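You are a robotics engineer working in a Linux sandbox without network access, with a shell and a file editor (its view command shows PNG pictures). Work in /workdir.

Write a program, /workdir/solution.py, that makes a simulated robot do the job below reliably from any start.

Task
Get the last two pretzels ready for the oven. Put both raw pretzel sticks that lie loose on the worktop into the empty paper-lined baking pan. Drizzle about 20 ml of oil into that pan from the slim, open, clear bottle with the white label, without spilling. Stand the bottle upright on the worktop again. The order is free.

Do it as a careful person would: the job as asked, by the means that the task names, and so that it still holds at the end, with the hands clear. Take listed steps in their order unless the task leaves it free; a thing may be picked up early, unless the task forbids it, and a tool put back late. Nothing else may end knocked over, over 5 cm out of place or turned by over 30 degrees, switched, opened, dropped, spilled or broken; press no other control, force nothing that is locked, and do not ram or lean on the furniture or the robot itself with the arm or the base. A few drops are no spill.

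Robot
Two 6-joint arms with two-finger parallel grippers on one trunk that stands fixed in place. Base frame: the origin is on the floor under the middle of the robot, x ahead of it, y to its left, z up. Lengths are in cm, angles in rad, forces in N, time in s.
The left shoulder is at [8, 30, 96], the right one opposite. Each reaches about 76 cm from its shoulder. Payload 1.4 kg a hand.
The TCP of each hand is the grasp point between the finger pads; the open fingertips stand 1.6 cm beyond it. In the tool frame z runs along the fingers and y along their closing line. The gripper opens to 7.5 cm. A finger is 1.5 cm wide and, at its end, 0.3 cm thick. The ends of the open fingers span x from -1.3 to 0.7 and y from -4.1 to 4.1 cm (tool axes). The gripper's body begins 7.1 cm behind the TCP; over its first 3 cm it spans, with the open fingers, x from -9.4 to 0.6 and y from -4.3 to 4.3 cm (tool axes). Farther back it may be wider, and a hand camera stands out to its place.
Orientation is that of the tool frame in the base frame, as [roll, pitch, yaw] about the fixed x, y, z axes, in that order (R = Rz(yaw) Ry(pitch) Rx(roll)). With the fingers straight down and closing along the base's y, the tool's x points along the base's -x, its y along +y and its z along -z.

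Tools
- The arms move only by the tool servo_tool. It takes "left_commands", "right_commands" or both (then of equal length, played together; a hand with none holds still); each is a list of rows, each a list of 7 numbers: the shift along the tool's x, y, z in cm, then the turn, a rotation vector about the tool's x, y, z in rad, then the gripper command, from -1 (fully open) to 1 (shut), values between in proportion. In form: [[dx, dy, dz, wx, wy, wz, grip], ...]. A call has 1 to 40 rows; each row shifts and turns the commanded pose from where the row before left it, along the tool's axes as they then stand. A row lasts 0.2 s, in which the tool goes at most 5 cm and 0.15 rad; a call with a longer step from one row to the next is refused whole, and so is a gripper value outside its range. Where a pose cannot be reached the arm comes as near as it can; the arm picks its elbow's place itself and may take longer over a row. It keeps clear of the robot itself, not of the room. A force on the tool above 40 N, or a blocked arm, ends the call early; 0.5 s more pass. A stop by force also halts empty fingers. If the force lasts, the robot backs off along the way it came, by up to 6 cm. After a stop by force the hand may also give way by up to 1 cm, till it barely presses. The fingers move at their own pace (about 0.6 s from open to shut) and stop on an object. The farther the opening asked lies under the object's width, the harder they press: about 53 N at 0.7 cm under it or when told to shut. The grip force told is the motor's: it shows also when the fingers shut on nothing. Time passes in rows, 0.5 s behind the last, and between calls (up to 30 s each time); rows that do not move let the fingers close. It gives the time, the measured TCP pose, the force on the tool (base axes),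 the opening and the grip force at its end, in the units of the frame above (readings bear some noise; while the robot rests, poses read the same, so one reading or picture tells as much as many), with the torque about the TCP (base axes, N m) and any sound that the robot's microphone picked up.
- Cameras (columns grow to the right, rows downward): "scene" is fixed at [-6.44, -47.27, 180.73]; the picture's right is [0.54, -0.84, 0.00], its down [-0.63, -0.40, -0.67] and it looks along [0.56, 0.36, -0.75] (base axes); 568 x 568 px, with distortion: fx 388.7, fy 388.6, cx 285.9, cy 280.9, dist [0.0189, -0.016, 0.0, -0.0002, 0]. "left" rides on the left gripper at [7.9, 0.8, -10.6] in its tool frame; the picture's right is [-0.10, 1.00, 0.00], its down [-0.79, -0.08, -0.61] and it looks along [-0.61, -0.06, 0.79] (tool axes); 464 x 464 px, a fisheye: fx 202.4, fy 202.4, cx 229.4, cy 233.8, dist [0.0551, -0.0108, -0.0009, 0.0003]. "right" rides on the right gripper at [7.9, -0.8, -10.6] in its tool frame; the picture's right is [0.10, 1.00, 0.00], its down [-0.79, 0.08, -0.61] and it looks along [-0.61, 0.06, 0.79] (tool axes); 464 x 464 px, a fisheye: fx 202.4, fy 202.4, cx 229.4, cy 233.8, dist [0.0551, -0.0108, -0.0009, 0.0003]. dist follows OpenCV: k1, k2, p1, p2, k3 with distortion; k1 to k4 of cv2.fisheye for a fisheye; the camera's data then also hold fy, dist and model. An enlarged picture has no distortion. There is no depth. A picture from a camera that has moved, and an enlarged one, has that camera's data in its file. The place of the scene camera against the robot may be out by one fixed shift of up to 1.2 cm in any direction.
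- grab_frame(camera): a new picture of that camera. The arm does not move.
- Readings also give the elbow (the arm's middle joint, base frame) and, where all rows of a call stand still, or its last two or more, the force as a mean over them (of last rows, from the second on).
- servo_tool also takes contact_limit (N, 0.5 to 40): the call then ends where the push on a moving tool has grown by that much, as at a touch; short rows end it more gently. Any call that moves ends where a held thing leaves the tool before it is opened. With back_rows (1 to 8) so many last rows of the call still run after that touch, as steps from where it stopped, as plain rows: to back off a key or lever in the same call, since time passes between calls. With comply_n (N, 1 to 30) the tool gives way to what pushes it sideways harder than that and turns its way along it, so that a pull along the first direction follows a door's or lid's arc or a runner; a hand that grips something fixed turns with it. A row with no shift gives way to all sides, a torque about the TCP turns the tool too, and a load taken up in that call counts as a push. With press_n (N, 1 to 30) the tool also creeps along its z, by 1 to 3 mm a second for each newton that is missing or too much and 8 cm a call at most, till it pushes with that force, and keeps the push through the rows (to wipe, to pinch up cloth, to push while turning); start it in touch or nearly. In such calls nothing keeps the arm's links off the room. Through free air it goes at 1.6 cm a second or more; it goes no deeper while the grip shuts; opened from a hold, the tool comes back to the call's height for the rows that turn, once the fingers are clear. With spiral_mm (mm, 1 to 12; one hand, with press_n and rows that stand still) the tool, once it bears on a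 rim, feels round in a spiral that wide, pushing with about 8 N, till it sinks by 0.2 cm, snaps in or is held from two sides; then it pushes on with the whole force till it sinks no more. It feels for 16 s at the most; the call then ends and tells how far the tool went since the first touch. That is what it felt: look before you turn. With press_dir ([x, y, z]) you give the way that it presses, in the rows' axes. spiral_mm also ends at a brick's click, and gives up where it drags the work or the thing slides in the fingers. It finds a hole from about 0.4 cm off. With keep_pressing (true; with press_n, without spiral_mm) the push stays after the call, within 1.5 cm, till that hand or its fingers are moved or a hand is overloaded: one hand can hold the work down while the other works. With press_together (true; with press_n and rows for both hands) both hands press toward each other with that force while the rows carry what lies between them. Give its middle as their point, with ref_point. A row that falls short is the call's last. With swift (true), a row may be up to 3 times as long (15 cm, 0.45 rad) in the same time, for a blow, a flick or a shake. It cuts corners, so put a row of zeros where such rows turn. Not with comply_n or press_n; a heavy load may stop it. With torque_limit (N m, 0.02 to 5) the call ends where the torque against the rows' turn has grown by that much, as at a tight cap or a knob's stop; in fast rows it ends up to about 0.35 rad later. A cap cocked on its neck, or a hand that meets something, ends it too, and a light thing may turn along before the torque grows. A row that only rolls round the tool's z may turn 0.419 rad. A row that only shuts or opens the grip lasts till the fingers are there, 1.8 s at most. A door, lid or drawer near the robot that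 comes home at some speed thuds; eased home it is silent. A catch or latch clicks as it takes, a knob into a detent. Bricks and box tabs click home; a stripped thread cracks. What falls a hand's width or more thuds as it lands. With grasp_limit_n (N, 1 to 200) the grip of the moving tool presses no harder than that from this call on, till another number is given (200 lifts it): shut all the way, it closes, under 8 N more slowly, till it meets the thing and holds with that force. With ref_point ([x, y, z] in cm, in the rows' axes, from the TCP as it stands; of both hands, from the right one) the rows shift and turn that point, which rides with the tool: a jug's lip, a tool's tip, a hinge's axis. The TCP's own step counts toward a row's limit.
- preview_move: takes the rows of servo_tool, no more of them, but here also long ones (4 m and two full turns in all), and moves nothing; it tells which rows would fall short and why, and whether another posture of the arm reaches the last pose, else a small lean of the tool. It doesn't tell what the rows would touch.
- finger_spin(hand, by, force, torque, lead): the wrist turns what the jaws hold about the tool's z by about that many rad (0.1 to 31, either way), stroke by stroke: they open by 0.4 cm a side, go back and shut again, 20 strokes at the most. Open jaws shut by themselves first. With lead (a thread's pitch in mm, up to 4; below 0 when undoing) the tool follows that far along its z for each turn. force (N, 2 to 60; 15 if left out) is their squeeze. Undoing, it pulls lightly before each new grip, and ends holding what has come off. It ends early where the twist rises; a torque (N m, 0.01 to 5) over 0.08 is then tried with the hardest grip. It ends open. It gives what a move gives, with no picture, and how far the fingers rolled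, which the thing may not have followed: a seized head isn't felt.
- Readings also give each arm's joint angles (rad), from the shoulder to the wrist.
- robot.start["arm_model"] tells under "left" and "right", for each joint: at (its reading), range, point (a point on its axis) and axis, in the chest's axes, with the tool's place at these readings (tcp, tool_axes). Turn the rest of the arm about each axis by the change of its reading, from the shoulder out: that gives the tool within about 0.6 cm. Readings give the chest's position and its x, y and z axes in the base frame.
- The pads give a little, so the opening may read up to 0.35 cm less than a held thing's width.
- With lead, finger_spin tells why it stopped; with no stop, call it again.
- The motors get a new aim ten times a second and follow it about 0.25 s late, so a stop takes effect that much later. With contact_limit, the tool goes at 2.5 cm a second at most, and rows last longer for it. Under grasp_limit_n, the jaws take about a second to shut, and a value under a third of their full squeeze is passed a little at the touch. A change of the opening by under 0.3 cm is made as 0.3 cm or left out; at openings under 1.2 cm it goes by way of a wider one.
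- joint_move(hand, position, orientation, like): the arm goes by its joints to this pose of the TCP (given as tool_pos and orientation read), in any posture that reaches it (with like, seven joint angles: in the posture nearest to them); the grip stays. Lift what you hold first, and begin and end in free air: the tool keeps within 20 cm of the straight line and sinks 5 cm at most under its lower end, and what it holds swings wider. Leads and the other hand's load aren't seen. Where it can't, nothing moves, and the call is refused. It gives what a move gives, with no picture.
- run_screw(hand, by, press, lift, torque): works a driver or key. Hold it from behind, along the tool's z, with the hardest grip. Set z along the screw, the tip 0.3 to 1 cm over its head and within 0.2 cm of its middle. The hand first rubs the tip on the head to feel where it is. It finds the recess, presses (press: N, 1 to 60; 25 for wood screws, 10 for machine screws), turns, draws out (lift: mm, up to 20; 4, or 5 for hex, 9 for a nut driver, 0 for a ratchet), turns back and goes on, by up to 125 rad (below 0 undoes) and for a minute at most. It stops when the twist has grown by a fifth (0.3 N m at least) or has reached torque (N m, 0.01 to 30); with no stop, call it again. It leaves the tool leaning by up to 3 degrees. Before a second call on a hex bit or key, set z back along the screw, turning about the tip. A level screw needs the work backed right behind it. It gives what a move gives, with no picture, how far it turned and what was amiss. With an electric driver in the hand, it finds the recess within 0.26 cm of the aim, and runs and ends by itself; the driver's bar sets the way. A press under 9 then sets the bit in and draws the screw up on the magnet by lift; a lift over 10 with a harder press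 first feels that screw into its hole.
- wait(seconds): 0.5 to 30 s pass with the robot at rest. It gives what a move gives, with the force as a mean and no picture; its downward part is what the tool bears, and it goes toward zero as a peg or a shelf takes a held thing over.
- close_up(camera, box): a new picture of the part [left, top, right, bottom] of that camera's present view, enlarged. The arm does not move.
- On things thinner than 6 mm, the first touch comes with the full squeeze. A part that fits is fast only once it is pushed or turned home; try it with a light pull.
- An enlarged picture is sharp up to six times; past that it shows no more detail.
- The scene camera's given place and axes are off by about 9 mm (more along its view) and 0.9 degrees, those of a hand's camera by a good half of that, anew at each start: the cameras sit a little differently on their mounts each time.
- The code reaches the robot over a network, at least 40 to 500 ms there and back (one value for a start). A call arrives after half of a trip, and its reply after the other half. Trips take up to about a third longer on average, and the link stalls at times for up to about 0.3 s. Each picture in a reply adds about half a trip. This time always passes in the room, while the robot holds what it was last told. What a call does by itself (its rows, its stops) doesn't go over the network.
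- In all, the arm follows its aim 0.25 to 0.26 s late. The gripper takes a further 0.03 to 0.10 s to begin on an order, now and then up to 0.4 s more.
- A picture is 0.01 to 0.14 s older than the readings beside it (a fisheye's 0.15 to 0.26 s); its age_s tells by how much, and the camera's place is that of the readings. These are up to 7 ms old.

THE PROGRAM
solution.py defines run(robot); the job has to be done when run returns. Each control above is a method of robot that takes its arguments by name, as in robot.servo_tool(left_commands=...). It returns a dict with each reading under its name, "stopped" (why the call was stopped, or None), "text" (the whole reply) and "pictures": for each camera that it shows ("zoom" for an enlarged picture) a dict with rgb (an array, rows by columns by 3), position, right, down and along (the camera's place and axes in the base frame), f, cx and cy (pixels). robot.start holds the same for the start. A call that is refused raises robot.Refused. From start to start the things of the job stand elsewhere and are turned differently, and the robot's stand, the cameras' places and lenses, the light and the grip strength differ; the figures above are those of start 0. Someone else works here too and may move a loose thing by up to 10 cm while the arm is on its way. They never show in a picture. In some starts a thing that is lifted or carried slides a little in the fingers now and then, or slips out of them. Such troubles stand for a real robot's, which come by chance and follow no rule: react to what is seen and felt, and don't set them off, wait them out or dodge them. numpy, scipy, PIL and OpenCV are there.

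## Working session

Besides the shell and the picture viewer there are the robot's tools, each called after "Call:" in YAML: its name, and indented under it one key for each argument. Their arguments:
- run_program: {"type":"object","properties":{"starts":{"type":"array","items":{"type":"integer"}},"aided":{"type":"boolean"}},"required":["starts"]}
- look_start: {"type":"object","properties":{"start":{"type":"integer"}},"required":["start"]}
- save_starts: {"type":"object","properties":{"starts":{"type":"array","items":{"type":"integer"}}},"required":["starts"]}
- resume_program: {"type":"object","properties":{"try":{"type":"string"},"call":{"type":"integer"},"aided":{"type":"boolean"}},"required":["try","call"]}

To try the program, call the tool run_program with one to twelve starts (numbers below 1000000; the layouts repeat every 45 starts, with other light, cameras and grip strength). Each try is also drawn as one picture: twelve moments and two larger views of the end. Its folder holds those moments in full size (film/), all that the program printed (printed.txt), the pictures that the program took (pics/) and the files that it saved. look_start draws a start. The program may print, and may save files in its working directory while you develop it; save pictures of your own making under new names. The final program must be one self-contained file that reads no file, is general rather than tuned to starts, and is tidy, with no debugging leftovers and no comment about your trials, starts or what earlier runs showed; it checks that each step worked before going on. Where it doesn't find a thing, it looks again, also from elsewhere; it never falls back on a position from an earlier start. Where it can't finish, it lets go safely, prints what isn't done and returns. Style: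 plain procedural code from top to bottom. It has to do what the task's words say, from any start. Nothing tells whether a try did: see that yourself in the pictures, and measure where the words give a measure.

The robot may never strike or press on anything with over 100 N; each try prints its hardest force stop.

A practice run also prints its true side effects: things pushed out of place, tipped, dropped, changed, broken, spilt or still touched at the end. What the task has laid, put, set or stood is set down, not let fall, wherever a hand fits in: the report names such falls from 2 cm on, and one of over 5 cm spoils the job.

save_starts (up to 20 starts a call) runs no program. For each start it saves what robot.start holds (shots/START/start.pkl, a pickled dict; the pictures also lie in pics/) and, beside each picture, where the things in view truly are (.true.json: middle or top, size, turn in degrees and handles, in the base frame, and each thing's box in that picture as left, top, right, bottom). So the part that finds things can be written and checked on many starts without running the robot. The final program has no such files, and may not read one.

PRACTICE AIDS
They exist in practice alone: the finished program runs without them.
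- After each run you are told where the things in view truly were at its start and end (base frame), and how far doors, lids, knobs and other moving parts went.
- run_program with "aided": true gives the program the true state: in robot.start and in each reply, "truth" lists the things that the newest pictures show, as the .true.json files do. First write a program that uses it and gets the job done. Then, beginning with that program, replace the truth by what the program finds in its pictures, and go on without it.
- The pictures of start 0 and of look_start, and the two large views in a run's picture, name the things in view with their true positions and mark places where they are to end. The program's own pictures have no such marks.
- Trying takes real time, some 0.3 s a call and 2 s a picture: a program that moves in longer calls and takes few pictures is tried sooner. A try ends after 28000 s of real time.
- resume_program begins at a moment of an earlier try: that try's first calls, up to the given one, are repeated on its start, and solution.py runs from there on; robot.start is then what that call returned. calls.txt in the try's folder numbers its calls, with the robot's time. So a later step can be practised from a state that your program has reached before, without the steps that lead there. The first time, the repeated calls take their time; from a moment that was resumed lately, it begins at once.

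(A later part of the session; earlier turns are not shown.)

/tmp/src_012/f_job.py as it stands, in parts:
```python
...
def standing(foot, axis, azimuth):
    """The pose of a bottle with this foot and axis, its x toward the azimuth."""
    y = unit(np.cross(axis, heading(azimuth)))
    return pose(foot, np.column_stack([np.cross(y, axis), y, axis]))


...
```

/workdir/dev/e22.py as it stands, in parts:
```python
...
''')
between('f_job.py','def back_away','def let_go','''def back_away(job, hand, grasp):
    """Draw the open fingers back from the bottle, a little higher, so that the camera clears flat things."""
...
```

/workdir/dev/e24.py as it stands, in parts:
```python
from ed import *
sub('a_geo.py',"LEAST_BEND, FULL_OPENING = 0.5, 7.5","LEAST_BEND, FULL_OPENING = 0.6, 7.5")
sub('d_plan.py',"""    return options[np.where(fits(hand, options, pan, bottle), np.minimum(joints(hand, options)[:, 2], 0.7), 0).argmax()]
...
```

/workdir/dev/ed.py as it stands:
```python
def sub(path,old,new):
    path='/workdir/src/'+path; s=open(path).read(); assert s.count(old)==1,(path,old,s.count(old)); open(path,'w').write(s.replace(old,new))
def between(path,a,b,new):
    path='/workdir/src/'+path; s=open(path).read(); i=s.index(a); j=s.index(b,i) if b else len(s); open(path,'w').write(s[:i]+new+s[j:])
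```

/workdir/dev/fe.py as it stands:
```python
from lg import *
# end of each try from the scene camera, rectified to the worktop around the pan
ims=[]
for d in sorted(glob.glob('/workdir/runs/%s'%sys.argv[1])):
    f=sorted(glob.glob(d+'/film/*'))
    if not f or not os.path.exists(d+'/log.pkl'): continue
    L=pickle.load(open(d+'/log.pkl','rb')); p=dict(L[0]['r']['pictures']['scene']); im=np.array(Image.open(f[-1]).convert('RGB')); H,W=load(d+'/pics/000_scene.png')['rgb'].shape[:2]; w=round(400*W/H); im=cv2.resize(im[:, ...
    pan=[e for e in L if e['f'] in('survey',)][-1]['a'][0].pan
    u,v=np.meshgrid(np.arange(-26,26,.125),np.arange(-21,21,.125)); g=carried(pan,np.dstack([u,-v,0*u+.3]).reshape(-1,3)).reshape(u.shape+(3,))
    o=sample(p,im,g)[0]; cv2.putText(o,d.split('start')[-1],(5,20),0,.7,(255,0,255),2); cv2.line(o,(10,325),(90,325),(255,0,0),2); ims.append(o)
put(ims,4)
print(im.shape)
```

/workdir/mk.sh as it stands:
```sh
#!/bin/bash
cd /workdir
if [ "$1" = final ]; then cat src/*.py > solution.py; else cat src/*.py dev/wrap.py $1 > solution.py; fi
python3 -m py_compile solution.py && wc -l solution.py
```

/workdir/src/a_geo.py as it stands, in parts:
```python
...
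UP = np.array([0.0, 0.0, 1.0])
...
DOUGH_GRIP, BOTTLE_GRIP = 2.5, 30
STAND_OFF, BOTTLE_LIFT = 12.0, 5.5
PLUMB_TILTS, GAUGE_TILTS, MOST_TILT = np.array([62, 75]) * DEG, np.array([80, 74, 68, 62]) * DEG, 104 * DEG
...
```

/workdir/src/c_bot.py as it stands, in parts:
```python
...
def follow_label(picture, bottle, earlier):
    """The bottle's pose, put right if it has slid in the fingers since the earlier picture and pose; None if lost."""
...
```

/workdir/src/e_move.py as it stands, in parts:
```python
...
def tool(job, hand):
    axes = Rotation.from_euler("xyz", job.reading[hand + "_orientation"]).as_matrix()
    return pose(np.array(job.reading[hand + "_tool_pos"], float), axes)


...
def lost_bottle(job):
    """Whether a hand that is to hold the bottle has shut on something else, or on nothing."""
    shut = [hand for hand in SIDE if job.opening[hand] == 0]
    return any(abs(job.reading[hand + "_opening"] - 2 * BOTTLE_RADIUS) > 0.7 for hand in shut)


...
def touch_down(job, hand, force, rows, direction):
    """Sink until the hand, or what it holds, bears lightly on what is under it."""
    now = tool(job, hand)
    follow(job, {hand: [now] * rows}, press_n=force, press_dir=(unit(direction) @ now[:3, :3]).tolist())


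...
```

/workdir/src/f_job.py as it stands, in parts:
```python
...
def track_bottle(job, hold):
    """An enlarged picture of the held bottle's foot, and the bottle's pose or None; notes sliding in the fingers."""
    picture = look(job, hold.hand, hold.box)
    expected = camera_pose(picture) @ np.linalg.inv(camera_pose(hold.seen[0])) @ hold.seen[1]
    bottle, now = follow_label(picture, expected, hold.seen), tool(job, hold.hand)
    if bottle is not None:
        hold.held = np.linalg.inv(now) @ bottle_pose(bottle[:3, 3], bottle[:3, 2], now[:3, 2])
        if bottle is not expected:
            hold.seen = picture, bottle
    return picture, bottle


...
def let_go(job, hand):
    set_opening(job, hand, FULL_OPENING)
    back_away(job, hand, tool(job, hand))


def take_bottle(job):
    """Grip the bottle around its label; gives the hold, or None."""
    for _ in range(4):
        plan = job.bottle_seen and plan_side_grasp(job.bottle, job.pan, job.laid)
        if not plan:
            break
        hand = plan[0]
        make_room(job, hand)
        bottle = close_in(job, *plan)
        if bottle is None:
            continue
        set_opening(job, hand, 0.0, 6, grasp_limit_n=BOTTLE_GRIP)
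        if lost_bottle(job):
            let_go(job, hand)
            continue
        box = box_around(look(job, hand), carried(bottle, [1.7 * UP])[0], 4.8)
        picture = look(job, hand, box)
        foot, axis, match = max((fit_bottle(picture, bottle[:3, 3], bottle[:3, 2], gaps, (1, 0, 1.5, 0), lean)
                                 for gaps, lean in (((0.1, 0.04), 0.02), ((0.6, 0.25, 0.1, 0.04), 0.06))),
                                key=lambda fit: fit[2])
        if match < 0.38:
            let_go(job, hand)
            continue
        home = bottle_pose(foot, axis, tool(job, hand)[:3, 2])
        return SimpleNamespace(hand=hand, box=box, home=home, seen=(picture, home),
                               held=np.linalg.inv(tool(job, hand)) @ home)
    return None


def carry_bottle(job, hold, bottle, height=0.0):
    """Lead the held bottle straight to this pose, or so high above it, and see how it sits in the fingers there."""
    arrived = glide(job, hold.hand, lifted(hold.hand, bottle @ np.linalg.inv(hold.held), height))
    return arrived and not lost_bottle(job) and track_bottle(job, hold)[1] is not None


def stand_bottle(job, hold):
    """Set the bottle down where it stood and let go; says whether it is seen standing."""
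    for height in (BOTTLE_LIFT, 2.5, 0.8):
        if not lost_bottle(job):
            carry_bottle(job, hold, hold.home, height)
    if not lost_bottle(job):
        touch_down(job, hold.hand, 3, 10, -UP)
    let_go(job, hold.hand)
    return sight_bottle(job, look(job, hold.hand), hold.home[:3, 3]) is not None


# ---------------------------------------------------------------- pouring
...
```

```bash
cd /workdir/dev; python3 - <<'E'
from ed import *
sub('f_job.py','''    bottle, now = follow_label(picture, expected, hold.seen), tool(job, hold.hand)
    if bottle is not None:
''','''    bottle, now = follow_label(picture, expected, hold.seen), tool(job, hold.hand)
    hold.tracked = bottle is not None
    if hold.tracked:
''')
sub('f_job.py','''home=home, seen=(picture, home),
''','''home=home, seen=(picture, home), tracked=True,
''')
between('f_job.py','def stand_bottle','    let_go(job, hold.hand)\n    return sight','''def stand_bottle(job, hold):
    """Set the bottle down where it stood and let go; says whether it is seen standing.

    A bottle that has slid too far to be tracked hangs lower, so it is carried higher and lowered by feel.
    """
    for height in (BOTTLE_LIFT, 2.5, 0.8):
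        if not lost_bottle(job):
            carry_bottle(job, hold, hold.home, height if hold.tracked else height + LONG_SLIDE)
    if not lost_bottle(job):
        touch_down(job, hold.hand, 3, 10 if hold.tracked else 30, -UP)
''')
sub('a_geo.py','STAND_OFF, BOTTLE_LIFT = 12.0, 5.5','STAND_OFF, BOTTLE_LIFT, LONG_SLIDE = 12.0, 5.5, 4.5')
E
grep -n -A16 'def stand_bottle' ../src/f_job.py; cat ed.py; cat xh.py; cat x1.py | head -30
```

```text
381:def stand_bottle(job, hold):
382-    """Set the bottle down where it stood and let go; says whether it is seen standing.
383-
384-    A bottle that has slid too far to be tracked hangs lower, so it is carried higher and lowered by feel.
385-    """
386-    for height in (BOTTLE_LIFT, 2.5, 0.8):
387-        if not lost_bottle(job):
388-            carry_bottle(job, hold, hold.home, height if hold.tracked else height + LONG_SLIDE)
389-    if not lost_bottle(job):
390-        touch_down(job, hold.hand, 3, 10 if hold.tracked else 30, -UP)
391-    let_go(job, hold.hand)
392-    return sight_bottle(job, look(job, hold.hand), hold.home[:3, 3]) is not None
393-
394-
395-# ---------------------------------------------------------------- pouring
396-
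397-def tilt_of(job, hold):
def sub(path,old,new):
    path='/workdir/src/'+path; s=open(path).read(); assert s.count(old)==1,(path,old,s.count(old)); open(path,'w').write(s.replace(old,new))
def between(path,a,b,new):
    path='/workdir/src/'+path; s=open(path).read(); i=s.index(a); j=s.index(b,i) if b else len(s); open(path,'w').write(s[:i]+new+s[j:])

def xjob(robot, hand, opening):
    job = SimpleNamespace(robot=robot, reading=robot.start, opening=dict.fromkeys(SIDE, FULL_OPENING), mount={},
                          pan=None, settled=False, laid=[], missed=[], bottle=None, bottle_seen=False, poured=0.0)
    job.opening[hand] = opening
    return job
def say(job, hand, what):
    T = tool(job, hand); tr = job.reading.get('truth', [])
    S = [t for t in tr if t['name'] == 'pretzel stick']; P = [t['centre'][:2] for t in tr if t['name'] == 'parchment sheet']
    t = min(S, key=lambda t: length(T[:3, 3] - t['centre'])) if S else None
    print(what, 'z%.1f l%.0f o%.1f' % (T[2, 3] - WORKTOP, lean_of(T) / DEG, job.reading[hand + '_opening']), t and (t['centre'], round(t['top_z'] - WORKTOP, 1)), P)
def leaned(T, by):
    return pose(T[:3, 3], T[:3, :3] @ turn(np.array([0, -by * DEG, 0])))
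def run(robot):
    h = 'left'; job = xjob(robot, h, 7.5); print(job.reading['left_tool_pos'], job.reading['left_joint angles'])
    free_elbow(job, h); print(job.reading['left_tool_pos'], job.reading['left_joint angles'], job.reading['stopped'])
    print(travel(job, {h: lookout(h, 0.0)})); print(job.reading['left_tool_pos'], job.reading['left_joint angles'])
```

```bash
cd /workdir/dev; python3 - <<'E'
from ed import *
sub('f_job.py','touch_down(job, hold.hand, 3, 10 if hold.tracked else 30, -UP)','touch_down(job, hold.hand, 3, 22, -UP)')
E
cat o1.py; python3 o1.py '018*' 2>&1 | cut -c1-260 | head -30; cd ..; ./mk.sh dev/nopour.py; cat dev/nopour.py
```

```text
from lg import *
for run in sorted(d.split('/')[-2] for d in glob.glob('/workdir/runs/%s/log.pkl'%sys.argv[1])):
    o=[]; v0=None
    for e in log(run):
        f,r,a=e['f'],e['r'],e['a']
        if f=='find_vertical': o.append('mis%.1f'%(a[1].misread/DEG))
        if f=='plumb_line': o.append('sup%.1f'%r[1])
        if f=='first_gauges': o.append('G'+','.join('%.0f:%.0f/%.2f'%(g.tilt/DEG,g.volume,g.match) for g in r)); 
        if f=='pour_portion': o.append('%.1f%s>'%(a[2]/DEG,'' if r else '!'))
        if f=='oil_gone': o[-1]+='%.1f'%r if r is not None else 'None'
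        if f=='follow_label' and r is not None and np.abs(r-a[1]).max()>1e-6: o.append('SLID')
        if f=='follow_label' and r is None and e['cpu']>0.3: o.append('LOST')
        if f=='order' and r.get('stopped'): o.append('STOP(%s)'%r['stopped'].split(': ')[1][:18])
    print(run[9:],' '.join(o))
109 SLID sup6.3 mis-3.7 G68:93/0.86,74:91/0.90,62:93/0.81,80:92/0.83 91.7>0.2 93.0> SLID9.2 92.8>11.1 92.9>12.7 93.1>16.1 92.9>19.8
78 sup3.2 mis5.2 G68:93/0.79,74:94/0.85,62:92/0.64,80:99/0.75 91.7>0.7 92.8>0.1 93.9>0.2 95.0>0.1 96.2>1.4 97.2>9.6 97.1>14.5 97.0>16.5 96.9>17.7 96.9>19.0 96.9>19.4
79 sup4.9 mis-1.2 G68:84/0.82,74:83/0.76,62:84/0.81,80:84/0.78 92.2>0.7 93.3>4.9 93.6>9.5 93.7>15.2 93.6>16.3 93.6>18.3 93.6>18.8 93.5>20.0
80 sup4.8 mis0.0 SLID G68:79/0.73,74:78/0.70,62:80/0.85,80:79/0.69 92.5>1.1 93.5>5.3 93.9>10.4 93.9>12.8 94.1>14.2 94.1> SLID14.6 94.2>15.4 94.3>15.9 94.4>17.3 94.4>17.8 94.5> SLID21.0
81 sup3.3 mis2.3 G68:83/0.81,74:78/0.78,62:85/0.86,80:78/0.71 92.4>3.4 93.0>9.5 93.1>12.5 93.1>14.8 93.1>17.4 93.1>18.2 93.1>20.7
82 sup3.9 mis1.7 G68:86/0.80,74:84/0.79,62:86/0.72,80:84/0.77 92.2>0.9 93.3>3.6 93.8>6.0 94.1>13.2 94.0>15.9 93.9>17.3 93.9>18.8 93.9> SLID20.3
83 SLID sup3.7 mis2.6 G68:89/0.81,74:88/0.66,80:90/0.66,62:89/0.53 92.0>0.5 93.1>7.7 93.2>9.9 93.4>10.9 93.6>13.4 93.6>15.4 93.7>18.9 93.4>19.8
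84 STOP(the held thing lef) sup6.1 mis-1.6 G68:86/0.86,74:84/0.89,62:86/0.83,80:86/0.87 92.1>0.4 93.4>5.8 93.6>9.6 93.7>13.4 93.7>15.0 93.8>15.8 93.8>17.7 93.8>18.9 93.8>19.7
85 sup4.3 mis-2.5 G68:95/0.82,74:94/0.65,80:95/0.66,62:96/0.45 91.6>0.9 92.7>6.8 92.9>9.4 93.0>11.3 93.2>13.1 93.3>16.3 93.2>17.6 93.2>19.2 93.1>20.6
86 sup4.1 mis2.9 G68:58/0.74,74:55/0.68,62:61/0.87,80:54/0.68 93.9>2.1 94.8>7.7 95.0>10.4 95.2>14.5 95.2>17.5 95.1>18.1 95.1>20.1
88 sup6.7 mis-5.0 SLID G68:106/0.85,74:107/0.86,62:105/0.72,80:109/0.87 91.0>-0.2 92.2> SLID1.9 93.0>6.7 93.1>12.5 93.1>15.0 93.0>15.4 93.1>17.5 93.0>18.7 93.0>18.8
89 STOP(the held thing lef) sup3.4 mis2.7 G68:66/0.92,74:58/0.86,80:56/0.84 93.9>22.5
1640 solution.py

def drizzle(job, hold): job.poured = 20
```

Call:
run_program:
  starts: [108,97,135,140,141,142,149,153,162,164,165,174]
  aided: true

```text
start 108: the program ran to its end; ended at 182 s after 118 calls; force stops 0; side effects: none; picture: runs/031_start108/film.png
truly, at the start (base frame, cm): pretzel stick middle [49.2, 5.9, 92.8]; baking pan middle [61.0, -23.0, 92.7], turned -90.0 degrees; pretzel stick middle [58.7, 3.7, 92.9]; oil bottle middle [45.9, -48.6, 102.1], turned 176.0 degrees; parchment sheet middle [61.6, -22.4, 92.7], its own corners [[41.3, -9.1, 94.0], [41.5, -35.8, 93.9], [81.7, -35.9, 94.0], [81.7, -9.1, 94.6]], 99% lying open; gap cover strip middle [65.1, 20.2, 91.2], turned -90.0 degrees; cutlery drawer middle [62.5, -52.2, 77.0], slid to 0.0 (shut 0.0, open 40.0); utensil drawer middle [62.4, -4.4, 77.0], slid to 0.0 (shut 0.0, open 40.0); oven door middle [39.9, 59.6, 57.2], turned to -0.0 degrees (shut 0.0, open 88.0); oil bottle cap middle [57.0, -65.0, 92.5], turned -90.0 degrees
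truly, at the end (base frame, cm): pretzel stick middle [56.5, -19.5, 93.3]; baking pan middle [61.0, -23.0, 92.7], turned -90.0 degrees; pretzel stick middle [56.9, -31.1, 93.5]; oil bottle middle [47.2, -49.2, 102.1], turned 176.0 degrees; worktop top [74.0, -74.0, 91.8], turned -90.0 degrees; parchment sheet middle [59.7, -22.5, 92.8], its own corners [[40.4, -8.5, 94.9], [40.1, -35.3, 95.6], [79.5, -36.5, 93.7], [80.3, -9.7, 93.9]], 98% lying open
truly, parts that move: cutlery drawer slides from 0 (shut) to 400 (open) mm: 0 at the start, 0 to 0 on the way, 0 at the end; utensil drawer slides from 0 (shut) to 400 (open) mm: 0 at the start, 0 to 0 on the way, 0 at the end; oven door turns from 0 (shut) to 88 (open) degrees: -0 at the start, -0 to -0 on the way, -0 at the end; corn starch box flap turns from 0 (shut) to 170 (open) degrees: 100 at the start, 100 to 100 on the way, 100 at the end; baking soda box flap turns from 0 (shut) to 170 (open) degrees: 84 at the start, 84 to 84 on the way, 84 at the end; right front burner knob turns from 0 (shut) to 290 (open) degrees: 0 at the start, 0 to 0 on the way, 0 at the end
Sticks laid in the pan: 2. Oil poured: 20.0 ml.
real 523 s

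start 97: the program ran to its end; ended at 185 s after 114 calls; force stops 0; side effects: none; picture: runs/031_start97/film.png
truly, at the start (base frame, cm): pretzel stick middle [49.2, 5.9, 92.8]; baking pan middle [59.2, -28.2, 92.7], turned -91.0 degrees; pretzel stick middle [58.7, 3.7, 92.9]; oil bottle middle [50.8, -56.9, 102.1], turned -54.0 degrees; worktop top [74.0, -74.0, 91.8], turned -90.0 degrees; parchment sheet middle [59.8, -27.7, 92.7], its own corners [[39.7, -13.9, 93.9], [39.5, -40.6, 94.0], [79.5, -41.5, 94.0], [80.3, -14.8, 94.6]], 100% lying open; gap cover strip middle [65.1, 20.2, 91.2], turned -90.0 degrees; cutlery drawer middle [62.5, -52.2, 77.0], slid to 0.0 (shut 0.0, open 40.0); oil bottle cap middle [57.0, -65.0, 92.5], turned -90.0 degrees; oven door middle [39.9, 59.6, 57.2], turned to -0.0 degrees (shut 0.0, open 88.0)
truly, at the end (base frame, cm): pretzel stick middle [62.9, -26.1, 93.3]; baking pan middle [59.2, -28.2, 92.7], turned -91.0 degrees; pretzel stick middle [54.6, -34.1, 93.4]; oil bottle middle [52.0, -57.7, 102.1], turned -54.0 degrees; worktop top [74.0, -74.0, 91.8], turned -90.0 degrees; parchment sheet middle [58.4, -26.3, 92.9], its own corners [[38.8, -11.9, 94.7], [38.3, -38.6, 95.2], [77.6, -40.9, 93.8], [79.3, -14.2, 94.3]], 99% lying open
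truly, parts that move: cutlery drawer slides from 0 (shut) to 400 (open) mm: 0 at the start, 0 to 0 on the way, 0 at the end; oven door turns from 0 (shut) to 88 (open) degrees: -0 at the start, -0 to -0 on the way, -0 at the end; utensil drawer slides from 0 (shut) to 400 (open) mm: 0 at the start, 0 to 0 on the way, 0 at the end; corn starch box flap turns from 0 (shut) to 170 (open) degrees: 100 at the start, 100 to 100 on the way, 100 at the end; baking soda box flap turns from 0 (shut) to 170 (open) degrees: 84 at the start, 84 to 84 on the way, 84 at the end; right front burner knob turns from 0 (shut) to 290 (open) degrees: 0 at the start, 0 to 0 on the way, 0 at the end
Sticks laid in the pan: 2. Oil poured: 20.0 ml.
real 533 s

start 135: the program ran to its end; ended at 177 s after 114 calls; force stops 0; side effects: none; picture: runs/031_start135/film.png
truly, at the start (base frame, cm): pretzel stick middle [49.2, 5.9, 92.8]; baking pan middle [58.0, -24.7, 92.7], turned 0.0 degrees; pretzel stick middle [58.7, 3.7, 92.9]; oil bottle middle [56.6, -57.0, 102.1], turned 109.0 degrees; worktop top [74.0, -74.0, 91.8], turned -90.0 degrees; parchment sheet middle [57.4, -24.1, 92.7], its own corners [[44.1, -44.4, 94.0], [70.9, -44.1, 93.9], [70.8, -4.0, 94.0], [44.0, -4.0, 94.6]], 99% lying open; gap cover strip middle [65.1, 20.2, 91.2], turned -90.0 degrees; cutlery drawer middle [62.5, -52.2, 77.0], slid to 0.0 (shut 0.0, open 40.0); utensil drawer middle [62.4, -4.4, 77.0], slid to 0.0 (shut 0.0, open 40.0); oven door middle [39.9, 59.6, 57.2], turned to -0.0 degrees (shut 0.0, open 88.0); oil bottle cap middle [57.0, -65.0, 92.5], turned -90.0 degrees
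truly, at the end (base frame, cm): pretzel stick middle [58.8, -36.9, 93.3]; baking pan middle [58.0, -24.7, 92.7], turned 0.0 degrees; pretzel stick middle [58.5, -27.8, 93.6]; oil bottle middle [57.8, -57.6, 102.1], turned 109.0 degrees; worktop top [74.0, -74.0, 91.8], turned -90.0 degrees; parchment sheet middle [57.0, -23.7, 92.9], its own corners [[43.0, -42.8, 95.7], [68.8, -44.3, 94.3], [71.7, -4.4, 93.8], [45.0, -3.7, 95.7]], 96% lying open
truly, parts that move: cutlery drawer slides from 0 (shut) to 400 (open) mm: 0 at the start, 0 to 0 on the way, 0 at the end; utensil drawer slides from 0 (shut) to 400 (open) mm: 0 at the start, 0 to 0 on the way, 0 at the end; oven door turns from 0 (shut) to 88 (open) degrees: -0 at the start, -0 to -0 on the way, -0 at the end; baking soda box flap turns from 0 (shut) to 170 (open) degrees: 84 at the start, 84 to 84 on the way, 84 at the end; right front burner knob turns from 0 (shut) to 290 (open) degrees: 0 at the start, 0 to 0 on the way, 0 at the end; corn starch box flap turns from 0 (shut) to 170 (open) degrees: 100 at the start, 100 to 100 on the way, 100 at the end
Sticks laid in the pan: 2. Oil poured: 20.0 ml.
real 496 s

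start 140: the program ran to its end; ended at 174 s after 113 calls; force stops 0; side effects: none; picture: runs/031_start140/film.png
truly, at the start (base frame, cm): pretzel stick middle [49.2, 5.9, 92.8]; baking pan middle [61.0, -23.0, 92.7], turned -90.0 degrees; pretzel stick middle [58.7, 3.7, 92.9]; oil bottle middle [51.9, -55.0, 102.1], turned 135.0 degrees; parchment sheet middle [61.6, -22.4, 92.7], its own corners [[41.3, -9.1, 94.0], [41.5, -35.8, 93.9], [81.7, -35.9, 94.0], [81.7, -9.1, 94.6]], 99% lying open; gap cover strip middle [65.1, 20.2, 91.2], turned -90.0 degrees; cutlery drawer middle [62.5, -52.2, 77.0], slid to 0.0 (shut 0.0, open 40.0); utensil drawer middle [62.4, -4.4, 77.0], slid to 0.0 (shut 0.0, open 40.0); oven door middle [39.9, 59.6, 57.2], turned to -0.0 degrees (shut 0.0, open 88.0); oil bottle cap middle [57.0, -65.0, 92.5], turned -90.0 degrees
truly, at the end (base frame, cm): pretzel stick middle [57.8, -31.4, 93.4]; baking pan middle [61.0, -23.0, 92.7], turned -90.0 degrees; pretzel stick middle [62.4, -20.9, 93.5]; oil bottle middle [53.0, -55.4, 102.1], turned 136.0 degrees; worktop top [74.0, -74.0, 91.8], turned -90.0 degrees; parchment sheet middle [60.3, -22.1, 92.8], its own corners [[40.3, -8.2, 94.4], [40.5, -35.0, 95.0], [80.0, -36.1, 93.8], [80.9, -9.4, 94.2]], 99% lying open
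truly, parts that move: cutlery drawer slides from 0 (shut) to 400 (open) mm: 0 at the start, 0 to 0 on the way, 0 at the end; utensil drawer slides from 0 (shut) to 400 (open) mm: 0 at the start, 0 to 0 on the way, 0 at the end; oven door turns from 0 (shut) to 88 (open) degrees: -0 at the start, -0 to -0 on the way, -0 at the end; corn starch box flap turns from 0 (shut) to 170 (open) degrees: 100 at the start, 100 to 100 on the way, 100 at the end; baking soda box flap turns from 0 (shut) to 170 (open) degrees: 84 at the start, 84 to 84 on the way, 84 at the end; right front burner knob turns from 0 (shut) to 290 (open) degrees: 0 at the start, 0 to 0 on the way, 0 at the end
Sticks laid in the pan: 2. Oil poured: 20.0 ml.
real 557 s

start 141: the program ran to its end; ended at 291 s after 171 calls; force stops 0; side effects: none; picture: runs/031_start141/film.png
truly, at the start (base frame, cm): pretzel stick middle [49.2, 15.9, 92.8]; baking pan middle [61.0, -13.0, 92.7], turned -90.0 degrees; pretzel stick middle [58.7, 13.7, 92.9]; oil bottle middle [44.9, -33.0, 102.1], turned -19.0 degrees; worktop top [74.0, -64.0, 91.8], turned -90.0 degrees; parchment sheet middle [61.6, -12.4, 92.7], its own corners [[41.3, 0.9, 94.0], [41.5, -25.8, 93.9], [81.7, -25.9, 94.0], [81.7, 0.9, 94.6]], 99% lying open; gap cover strip middle [65.1, 30.2, 91.2], turned -90.0 degrees; cutlery drawer middle [62.5, -42.2, 77.0], slid to 0.0 (shut 0.0, open 40.0); oil bottle cap middle [57.0, -55.0, 92.5], turned -90.0 degrees; utensil drawer middle [62.4, 5.6, 77.0], slid to 0.0 (shut 0.0, open 40.0)
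truly, at the end (base frame, cm): pretzel stick middle [53.9, -11.8, 93.4]; baking pan middle [61.0, -13.0, 92.7], turned -90.0 degrees; pretzel stick middle [58.7, 13.7, 92.9]; oil bottle middle [46.3, -33.1, 102.1], turned -18.0 degrees; worktop top [74.0, -64.0, 91.8], turned -90.0 degrees
truly, parts that move: cutlery drawer slides from 0 (shut) to 400 (open) mm: 0 at the start, 0 to 0 on the way, 0 at the end; utensil drawer slides from 0 (shut) to 400 (open) mm: 0 at the start, 0 to 0 on the way, 0 at the end; corn starch box flap turns from 0 (shut) to 170 (open) degrees: 100 at the start, 100 to 100 on the way, 100 at the end; linen drawer slides from 0 (shut) to 400 (open) mm: 0 at the start, 0 to 0 on the way, 0 at the end; baking soda box flap turns from 0 (shut) to 170 (open) degrees: 84 at the start, 84 to 84 on the way, 84 at the end
Sticks laid in the pan: 1. Oil poured: 20.0 ml.
Not done: 1 of the two sticks could not be laid in the pan.
real 740 s

start 142: the program ran to its end; ended at 178 s after 109 calls; force stops 0; side effects: none; picture: runs/031_start142/film.png
truly, at the start (base frame, cm): pretzel stick middle [49.2, 5.9, 92.8]; baking pan middle [59.2, -28.2, 92.7], turned -91.0 degrees; pretzel stick middle [58.7, 3.7, 92.9]; oil bottle middle [50.8, -56.9, 102.1], turned -54.0 degrees; parchment sheet middle [59.8, -27.7, 92.7], its own corners [[39.7, -13.9, 93.9], [39.5, -40.6, 94.0], [79.5, -41.5, 94.0], [80.3, -14.8, 94.6]], 100% lying open; gap cover strip middle [65.1, 20.2, 91.2], turned -90.0 degrees; cutlery drawer middle [62.5, -52.2, 77.0], slid to 0.0 (shut 0.0, open 40.0); oil bottle cap middle [57.0, -65.0, 92.5], turned -90.0 degrees; oven door middle [39.9, 59.6, 57.2], turned to -0.0 degrees (shut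 0.0, open 88.0)
truly, at the end (base frame, cm): pretzel stick middle [62.2, -36.1, 93.3]; baking pan middle [59.2, -28.2, 92.7], turned -91.0 degrees; pretzel stick middle [55.1, -23.3, 93.5]; oil bottle middle [51.9, -57.4, 102.1], turned -54.0 degrees; worktop top [74.0, -74.0, 91.8], turned -90.0 degrees; parchment sheet middle [58.6, -26.7, 92.8], its own corners [[39.0, -12.4, 94.6], [38.2, -39.1, 94.4], [78.1, -41.0, 93.9], [79.5, -14.2, 94.2]], 99% lying open
truly, parts that move: cutlery drawer slides from 0 (shut) to 400 (open) mm: 0 at the start, 0 to 0 on the way, 0 at the end; oven door turns from 0 (shut) to 88 (open) degrees: -0 at the start, -0 to -0 on the way, -0 at the end; utensil drawer slides from 0 (shut) to 400 (open) mm: 0 at the start, 0 to 0 on the way, 0 at the end; corn starch box flap turns from 0 (shut) to 170 (open) degrees: 100 at the start, 100 to 100 on the way, 100 at the end; baking soda box flap turns from 0 (shut) to 170 (open) degrees: 84 at the start, 84 to 84 on the way, 84 at the end; right front burner knob turns from 0 (shut) to 290 (open) degrees: 0 at the start, 0 to 0 on the way, 0 at the end
Sticks laid in the pan: 2. Oil poured: 20.0 ml.
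real 548 s

start 149: the program ran to its end; ended at 184 s after 111 calls; force stops 0; side effects: none; picture: runs/031_start149/film.png
truly, at the start (base frame, cm): pretzel stick middle [49.2, 5.9, 92.8]; baking pan middle [58.4, -26.8, 92.7], turned 84.0 degrees; pretzel stick middle [58.7, 3.7, 92.9]; oil bottle middle [58.3, -58.3, 102.1], turned -106.0 degrees; worktop top [74.0, -74.0, 91.8], turned -90.0 degrees; gap cover strip middle [65.1, 20.2, 91.2], turned -90.0 degrees; oil bottle cap middle [57.0, -65.0, 92.5], turned -90.0 degrees; parchment sheet middle [57.7, -27.3, 92.7], its own corners [[76.5, -42.8, 93.9], [79.1, -16.2, 94.0], [39.3, -11.7, 94.0], [36.3, -38.3, 94.6]], 100% lying open
truly, at the end (base frame, cm): pretzel stick middle [62.2, -33.3, 93.3]; baking pan middle [58.4, -26.8, 92.7], turned 84.0 degrees; pretzel stick middle [60.1, -20.6, 93.4]; oil bottle middle [59.4, -59.0, 102.1], turned -103.0 degrees; worktop top [74.0, -74.0, 91.8], turned -90.0 degrees; parchment sheet middle [56.7, -25.9, 92.9], its own corners [[74.3, -42.3, 93.9], [78.9, -16.5, 93.9], [39.4, -8.9, 94.2], [34.2, -35.2, 94.2]], 100% lying open
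truly, parts that move: utensil drawer slides from 0 (shut) to 400 (open) mm: 0 at the start, 0 to 0 on the way, 0 at the end; corn starch box flap turns from 0 (shut) to 170 (open) degrees: 100 at the start, 100 to 100 on the way, 100 at the end; cutlery drawer slides from 0 (shut) to 400 (open) mm: 0 at the start, 0 to 0 on the way, 0 at the end; baking soda box flap turns from 0 (shut) to 170 (open) degrees: 84 at the start, 84 to 84 on the way, 84 at the end; right front burner knob turns from 0 (shut) to 290 (open) degrees: 0 at the start, 0 to 0 on the way, 0 at the end; linen drawer slides from 0 (shut) to 400 (open) mm: 0 at the start, 0 to 0 on the way, 0 at the end
Sticks laid in the pan: 2. Oil poured: 20.0 ml.
real 589 s

start 153: the program ran to its end; ended at 205 s after 140 calls; force stops 0; side effects: none; picture: runs/031_start153/film.png
truly, at the start (base frame, cm): pretzel stick middle [49.2, 5.9, 92.8]; baking pan middle [61.0, -23.0, 92.7], turned -90.0 degrees; pretzel stick middle [58.7, 3.7, 92.9]; oil bottle middle [45.9, -48.6, 102.1], turned 176.0 degrees; parchment sheet middle [61.6, -22.4, 92.7], its own corners [[41.3, -9.1, 94.0], [41.5, -35.8, 93.9], [81.7, -35.9, 94.0], [81.7, -9.1, 94.6]], 99% lying open; gap cover strip middle [65.1, 20.2, 91.2], turned -90.0 degrees; cutlery drawer middle [62.5, -52.2, 77.0], slid to 0.0 (shut 0.0, open 40.0); utensil drawer middle [62.4, -4.4, 77.0], slid to 0.0 (shut 0.0, open 40.0); oil bottle cap middle [57.0, -65.0, 92.5], turned -90.0 degrees; oven door middle [39.9, 59.6, 57.2], turned to -0.0 degrees (shut 0.0, open 88.0)
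truly, at the end (base frame, cm): pretzel stick middle [56.1, -32.1, 93.3]; baking pan middle [61.0, -23.0, 92.7], turned -90.0 degrees; pretzel stick middle [61.7, -20.8, 93.5]; oil bottle middle [47.1, -49.2, 102.1], turned 179.0 degrees; worktop top [74.0, -74.0, 91.8], turned -90.0 degrees; parchment sheet middle [60.5, -22.3, 92.7], its own corners [[40.7, -8.2, 94.3], [40.6, -35.0, 94.8], [80.3, -36.4, 93.8], [81.1, -9.7, 94.3]], 100% lying open
truly, parts that move: cutlery drawer slides from 0 (shut) to 400 (open) mm: 0 at the start, 0 to 0 on the way, 0 at the end; utensil drawer slides from 0 (shut) to 400 (open) mm: 0 at the start, 0 to 0 on the way, 0 at the end; oven door turns from 0 (shut) to 88 (open) degrees: -0 at the start, -0 to -0 on the way, -0 at the end; corn starch box flap turns from 0 (shut) to 170 (open) degrees: 100 at the start, 100 to 100 on the way, 100 at the end; baking soda box flap turns from 0 (shut) to 170 (open) degrees: 84 at the start, 84 to 84 on the way, 84 at the end; right front burner knob turns from 0 (shut) to 290 (open) degrees: 0 at the start, 0 to 0 on the way, 0 at the end
Sticks laid in the pan: 2. Oil poured: 20.0 ml.
real 579 s

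start 162: the program ran to its end; ended at 339 s after 241 calls; force stops 0; side effects: none; picture: runs/031_start162/film.png
truly, at the start (base frame, cm): pretzel stick middle [49.2, 5.9, 92.8]; baking pan middle [61.0, -23.0, 92.7], turned -90.0 degrees; pretzel stick middle [58.7, 3.7, 92.9]; oil bottle middle [65.3, -48.2, 102.1], turned 6.0 degrees; worktop top [74.0, -74.0, 91.8], turned -90.0 degrees; parchment sheet middle [61.6, -22.4, 92.7], its own corners [[41.3, -9.1, 94.0], [41.5, -35.8, 93.9], [81.7, -35.9, 94.0], [81.7, -9.1, 94.6]], 99% lying open; gap cover strip middle [65.1, 20.2, 91.2], turned -90.0 degrees; cutlery drawer middle [62.5, -52.2, 77.0], slid to 0.0 (shut 0.0, open 40.0); utensil drawer middle [62.4, -4.4, 77.0], slid to 0.0 (shut 0.0, open 40.0); oil bottle cap middle [57.0, -65.0, 92.5], turned -90.0 degrees; oven door middle [39.9, 59.6, 57.2], turned to -0.0 degrees (shut 0.0, open 88.0)
truly, at the end (base frame, cm): pretzel stick middle [61.7, -30.0, 93.5]; baking pan middle [61.0, -23.0, 92.7], turned -90.0 degrees; pretzel stick middle [61.2, -21.1, 93.5]; oil bottle middle [68.6, -48.5, 102.1], turned -6.0 degrees; worktop top [74.0, -74.0, 91.8], turned -90.0 degrees
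truly, parts that move: cutlery drawer slides from 0 (shut) to 400 (open) mm: 0 at the start, 0 to 0 on the way, 0 at the end; utensil drawer slides from 0 (shut) to 400 (open) mm: 0 at the start, 0 to 0 on the way, 0 at the end; oven door turns from 0 (shut) to 88 (open) degrees: -0 at the start, -0 to -0 on the way, -0 at the end; right front burner knob turns from 0 (shut) to 290 (open) degrees: 0 at the start, 0 to 0 on the way, 0 at the end; baking soda box flap turns from 0 (shut) to 170 (open) degrees: 84 at the start, 84 to 84 on the way, 84 at the end; corn starch box flap turns from 0 (shut) to 170 (open) degrees: 100 at the start, 100 to 100 on the way, 100 at the end; hood light switch turns from -10 (shut) to 10 (open) degrees: 10 at the start, 10 to 10 on the way, 10 at the end
Sticks laid in the pan: 1. Oil poured: 20.0 ml.
Not done: 1 of the two sticks could not be laid in the pan.
real 972 s

start 164: the program ran to its end; ended at 272 s after 158 calls; force stops 0; side effects: none; picture: runs/031_start164/film.png
truly, at the start (base frame, cm): pretzel stick middle [49.2, 15.9, 92.8]; baking pan middle [61.0, -13.0, 92.7], turned -90.0 degrees; pretzel stick middle [58.7, 13.7, 92.9]; oil bottle middle [49.2, -35.0, 102.1], turned -23.0 degrees; worktop top [74.0, -64.0, 91.8], turned -90.0 degrees; gap cover strip middle [65.1, 30.2, 91.2], turned -90.0 degrees; parchment sheet middle [61.6, -12.4, 92.7], its own corners [[41.3, 0.9, 94.0], [41.5, -25.8, 93.9], [81.7, -25.9, 94.0], [81.7, 0.9, 94.6]], 99% lying open; cutlery drawer middle [62.5, -42.2, 77.0], slid to 0.0 (shut 0.0, open 40.0); oil bottle cap middle [57.0, -55.0, 92.5], turned -90.0 degrees; utensil drawer middle [62.4, 5.6, 77.0], slid to 0.0 (shut 0.0, open 40.0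)
truly, at the end (base frame, cm): pretzel stick middle [63.1, -16.4, 93.6]; baking pan middle [61.0, -13.0, 92.7], turned -90.0 degrees; pretzel stick middle [53.8, -2.7, 93.6]; oil bottle middle [50.4, -35.3, 102.1], turned -11.0 degrees; worktop top [74.0, -64.0, 91.8], turned -90.0 degrees
truly, parts that move: cutlery drawer slides from 0 (shut) to 400 (open) mm: 0 at the start, 0 to 0 on the way, 0 at the end; utensil drawer slides from 0 (shut) to 400 (open) mm: 0 at the start, 0 to 0 on the way, 0 at the end; corn starch box flap turns from 0 (shut) to 170 (open) degrees: 100 at the start, 100 to 100 on the way, 100 at the end; baking soda box flap turns from 0 (shut) to 170 (open) degrees: 84 at the start, 84 to 84 on the way, 84 at the end; right front burner knob turns from 0 (shut) to 290 (open) degrees: 0 at the start, 0 to 0 on the way, 0 at the end
Sticks laid in the pan: 2. Oil poured: 20.0 ml.
real 790 s

start 165: the program ran to its end; ended at 209 s after 124 calls; force stops 0; side effects: none; picture: runs/031_start165/film.png
truly, at the start (base frame, cm): pretzel stick middle [49.2, 5.9, 92.8]; baking pan middle [55.5, -24.9, 92.7], turned 90.0 degrees; pretzel stick middle [58.7, 3.7, 92.9]; oil bottle middle [47.6, -49.6, 102.1], turned -139.0 degrees; worktop top [74.0, -74.0, 91.8], turned -90.0 degrees; gap cover strip middle [65.1, 20.2, 91.2], turned -90.0 degrees; parchment sheet middle [54.9, -25.5, 92.7], its own corners [[75.2, -38.8, 93.9], [75.0, -12.1, 93.9], [34.9, -12.0, 94.0], [34.7, -38.7, 94.6]], 99% lying open; oil bottle cap middle [57.0, -65.0, 92.5], turned -90.0 degrees
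truly, at the end (base frame, cm): pretzel stick middle [59.4, -22.2, 93.3]; baking pan middle [55.5, -24.9, 92.7], turned 90.0 degrees; pretzel stick middle [50.0, -32.0, 93.5]; oil bottle middle [48.8, -50.2, 102.1], turned -138.0 degrees; worktop top [74.0, -74.0, 91.8], turned -90.0 degrees; parchment sheet middle [54.0, -24.9, 92.7], its own corners [[74.4, -38.0, 93.6], [74.0, -11.2, 93.7], [33.7, -11.9, 93.9], [34.4, -38.7, 95.0]], 98% lying open; hood light switch middle [58.6, 39.1, 151.4], turned to 10.0 degrees (shut -10.0, open 10.0)
truly, parts that move: hood light switch turns from -10 (shut) to 10 (open) degrees: 10 at the start, 10 to 10 on the way, 10 at the end; utensil drawer slides from 0 (shut) to 400 (open) mm: 0 at the start, 0 to 0 on the way, 0 at the end; baking soda box flap turns from 0 (shut) to 170 (open) degrees: 84 at the start, 84 to 84 on the way, 84 at the end; right front burner knob turns from 0 (shut) to 290 (open) degrees: 0 at the start, 0 to 0 on the way, 0 at the end; cutlery drawer slides from 0 (shut) to 400 (open) mm: 0 at the start, 0 to 0 on the way, 0 at the end; corn starch box flap turns from 0 (shut) to 170 (open) degrees: 100 at the start, 100 to 100 on the way, 100 at the end
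Sticks laid in the pan: 2. Oil poured: 20.0 ml.
real 569 s

start 174: the program ran to its end; ended at 209 s after 112 calls; force stops 0; side effects: none; picture: runs/031_start174/film.png
truly, at the start (base frame, cm): pretzel stick middle [49.2, 10.9, 92.8]; baking pan middle [57.1, -19.3, 92.7], turned -72.0 degrees; pretzel stick middle [58.7, 8.7, 92.9]; oil bottle middle [47.6, -52.8, 102.1], turned 150.0 degrees; parchment sheet middle [57.5, -18.6, 92.7], its own corners [[34.0, -12.2, 94.0], [42.6, -37.5, 93.9], [80.7, -25.1, 94.0], [72.5, 0.4, 94.6]], 100% lying open; gap cover strip middle [65.1, 25.2, 91.2], turned -90.0 degrees; cutlery drawer middle [62.5, -47.2, 77.0], slid to 0.0 (shut 0.0, open 40.0); utensil drawer middle [62.4, 0.6, 77.0], slid to 0.0 (shut 0.0, open 40.0)
truly, at the end (base frame, cm): pretzel stick middle [62.0, -14.5, 93.7]; baking pan middle [57.1, -19.3, 92.7], turned -72.0 degrees; pretzel stick middle [62.3, -22.8, 93.4]; oil bottle middle [48.5, -53.5, 102.1], turned 150.0 degrees; parchment sheet middle [58.3, -15.6, 93.2], its own corners [[34.5, -10.5, 94.5], [44.0, -35.3, 92.2], [80.5, -21.6, 96.7], [72.7, 3.9, 95.3]], 98% lying open
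truly, parts that move: cutlery drawer slides from 0 (shut) to 400 (open) mm: 0 at the start, 0 to 0 on the way, 0 at the end; utensil drawer slides from 0 (shut) to 400 (open) mm: 0 at the start, 0 to 0 on the way, 0 at the end; baking soda box flap turns from 0 (shut) to 170 (open) degrees: 84 at the start, 84 to 84 on the way, 84 at the end; corn starch box flap turns from 0 (shut) to 170 (open) degrees: 100 at the start, 100 to 100 on the way, 100 at the end
Sticks laid in the pan: 2. Oil poured: 20.0 ml.
real 608 s
```

```bash
cd /workdir/dev; cat st.py; for s in 141 162 164 153; do python3 st.py "031_start$s" 2>&1 | cut -c1-1500; done; python3 fe.py '031*' | tail -2
```

```text
from lg import *
for run in sorted(os.path.basename(r) for p in sys.argv[1:] for r in glob.glob('/workdir/runs/'+p)):
    L=log(run); out=[]
    for e in L:
        if e['f']=='order' and e['r'].get('stopped'):
            k=e['k']; hand='left' if 'left_commands' in k else 'right'; T=tool_of(e,hand)
            out.append('  %d %s %s %s: %s'%(e['n'],hand,[b for b in e['by'] if b not in('follow','persist')][-2:],(T[:3,3]-[0,0,WORKTOP]).round(1),str(e['r']['stopped'])[:90]))
    seq=''
    for e in L:
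        f=e['f']; r=e.get('r')
        if f=='survey': seq+=' V%d'%e['n']
        if f=='line_up' and r is None: seq+=' line!'
        if f=='pick_stick' and r is None: seq+=' pick!'
        if f=='move_stick': seq+=' M' if r else ' M!'
        if f=='face_bottle' and not r: seq+=' face!'
        if f=='close_in' and r is None: seq+=' close!'
        if f=='take_bottle': seq+=' B' if r else ' B!'
        if f=='stand_bottle': seq+=' S' if r else ' S!'
        if f=='look' and e['by'][-1]=='release_stick': seq+='w'
    print(run,seq); print(*out,sep='\n',end='\n' if out else '')
031_start141  V5w M! V35 M! V42 M! V49 M! V56 line! M! V66 M! V73 M! V80 line! M! V90 line! M! V100 line! M! V112 line! M! V122 M! V129 B S
031_start162  V5w M V35w M V65 M! V72 M! V79 V83 M! V90 V94 M! V101 M! V108 V112 M! V119 V123 B S V162 B S V201 B S
031_start164  V5w M V38w M V69 V73 B S V114 B S
  56 left ['put_down', 'glide'] [50.  -4.3 10.8]: stopped in row 4 (left hand): the held thing left the tool; the commanded pose is now the 
031_start153  V5w M V37w M V73 line! M! V84 line! M! V94 V98 B S
(568, 568, 3)
```

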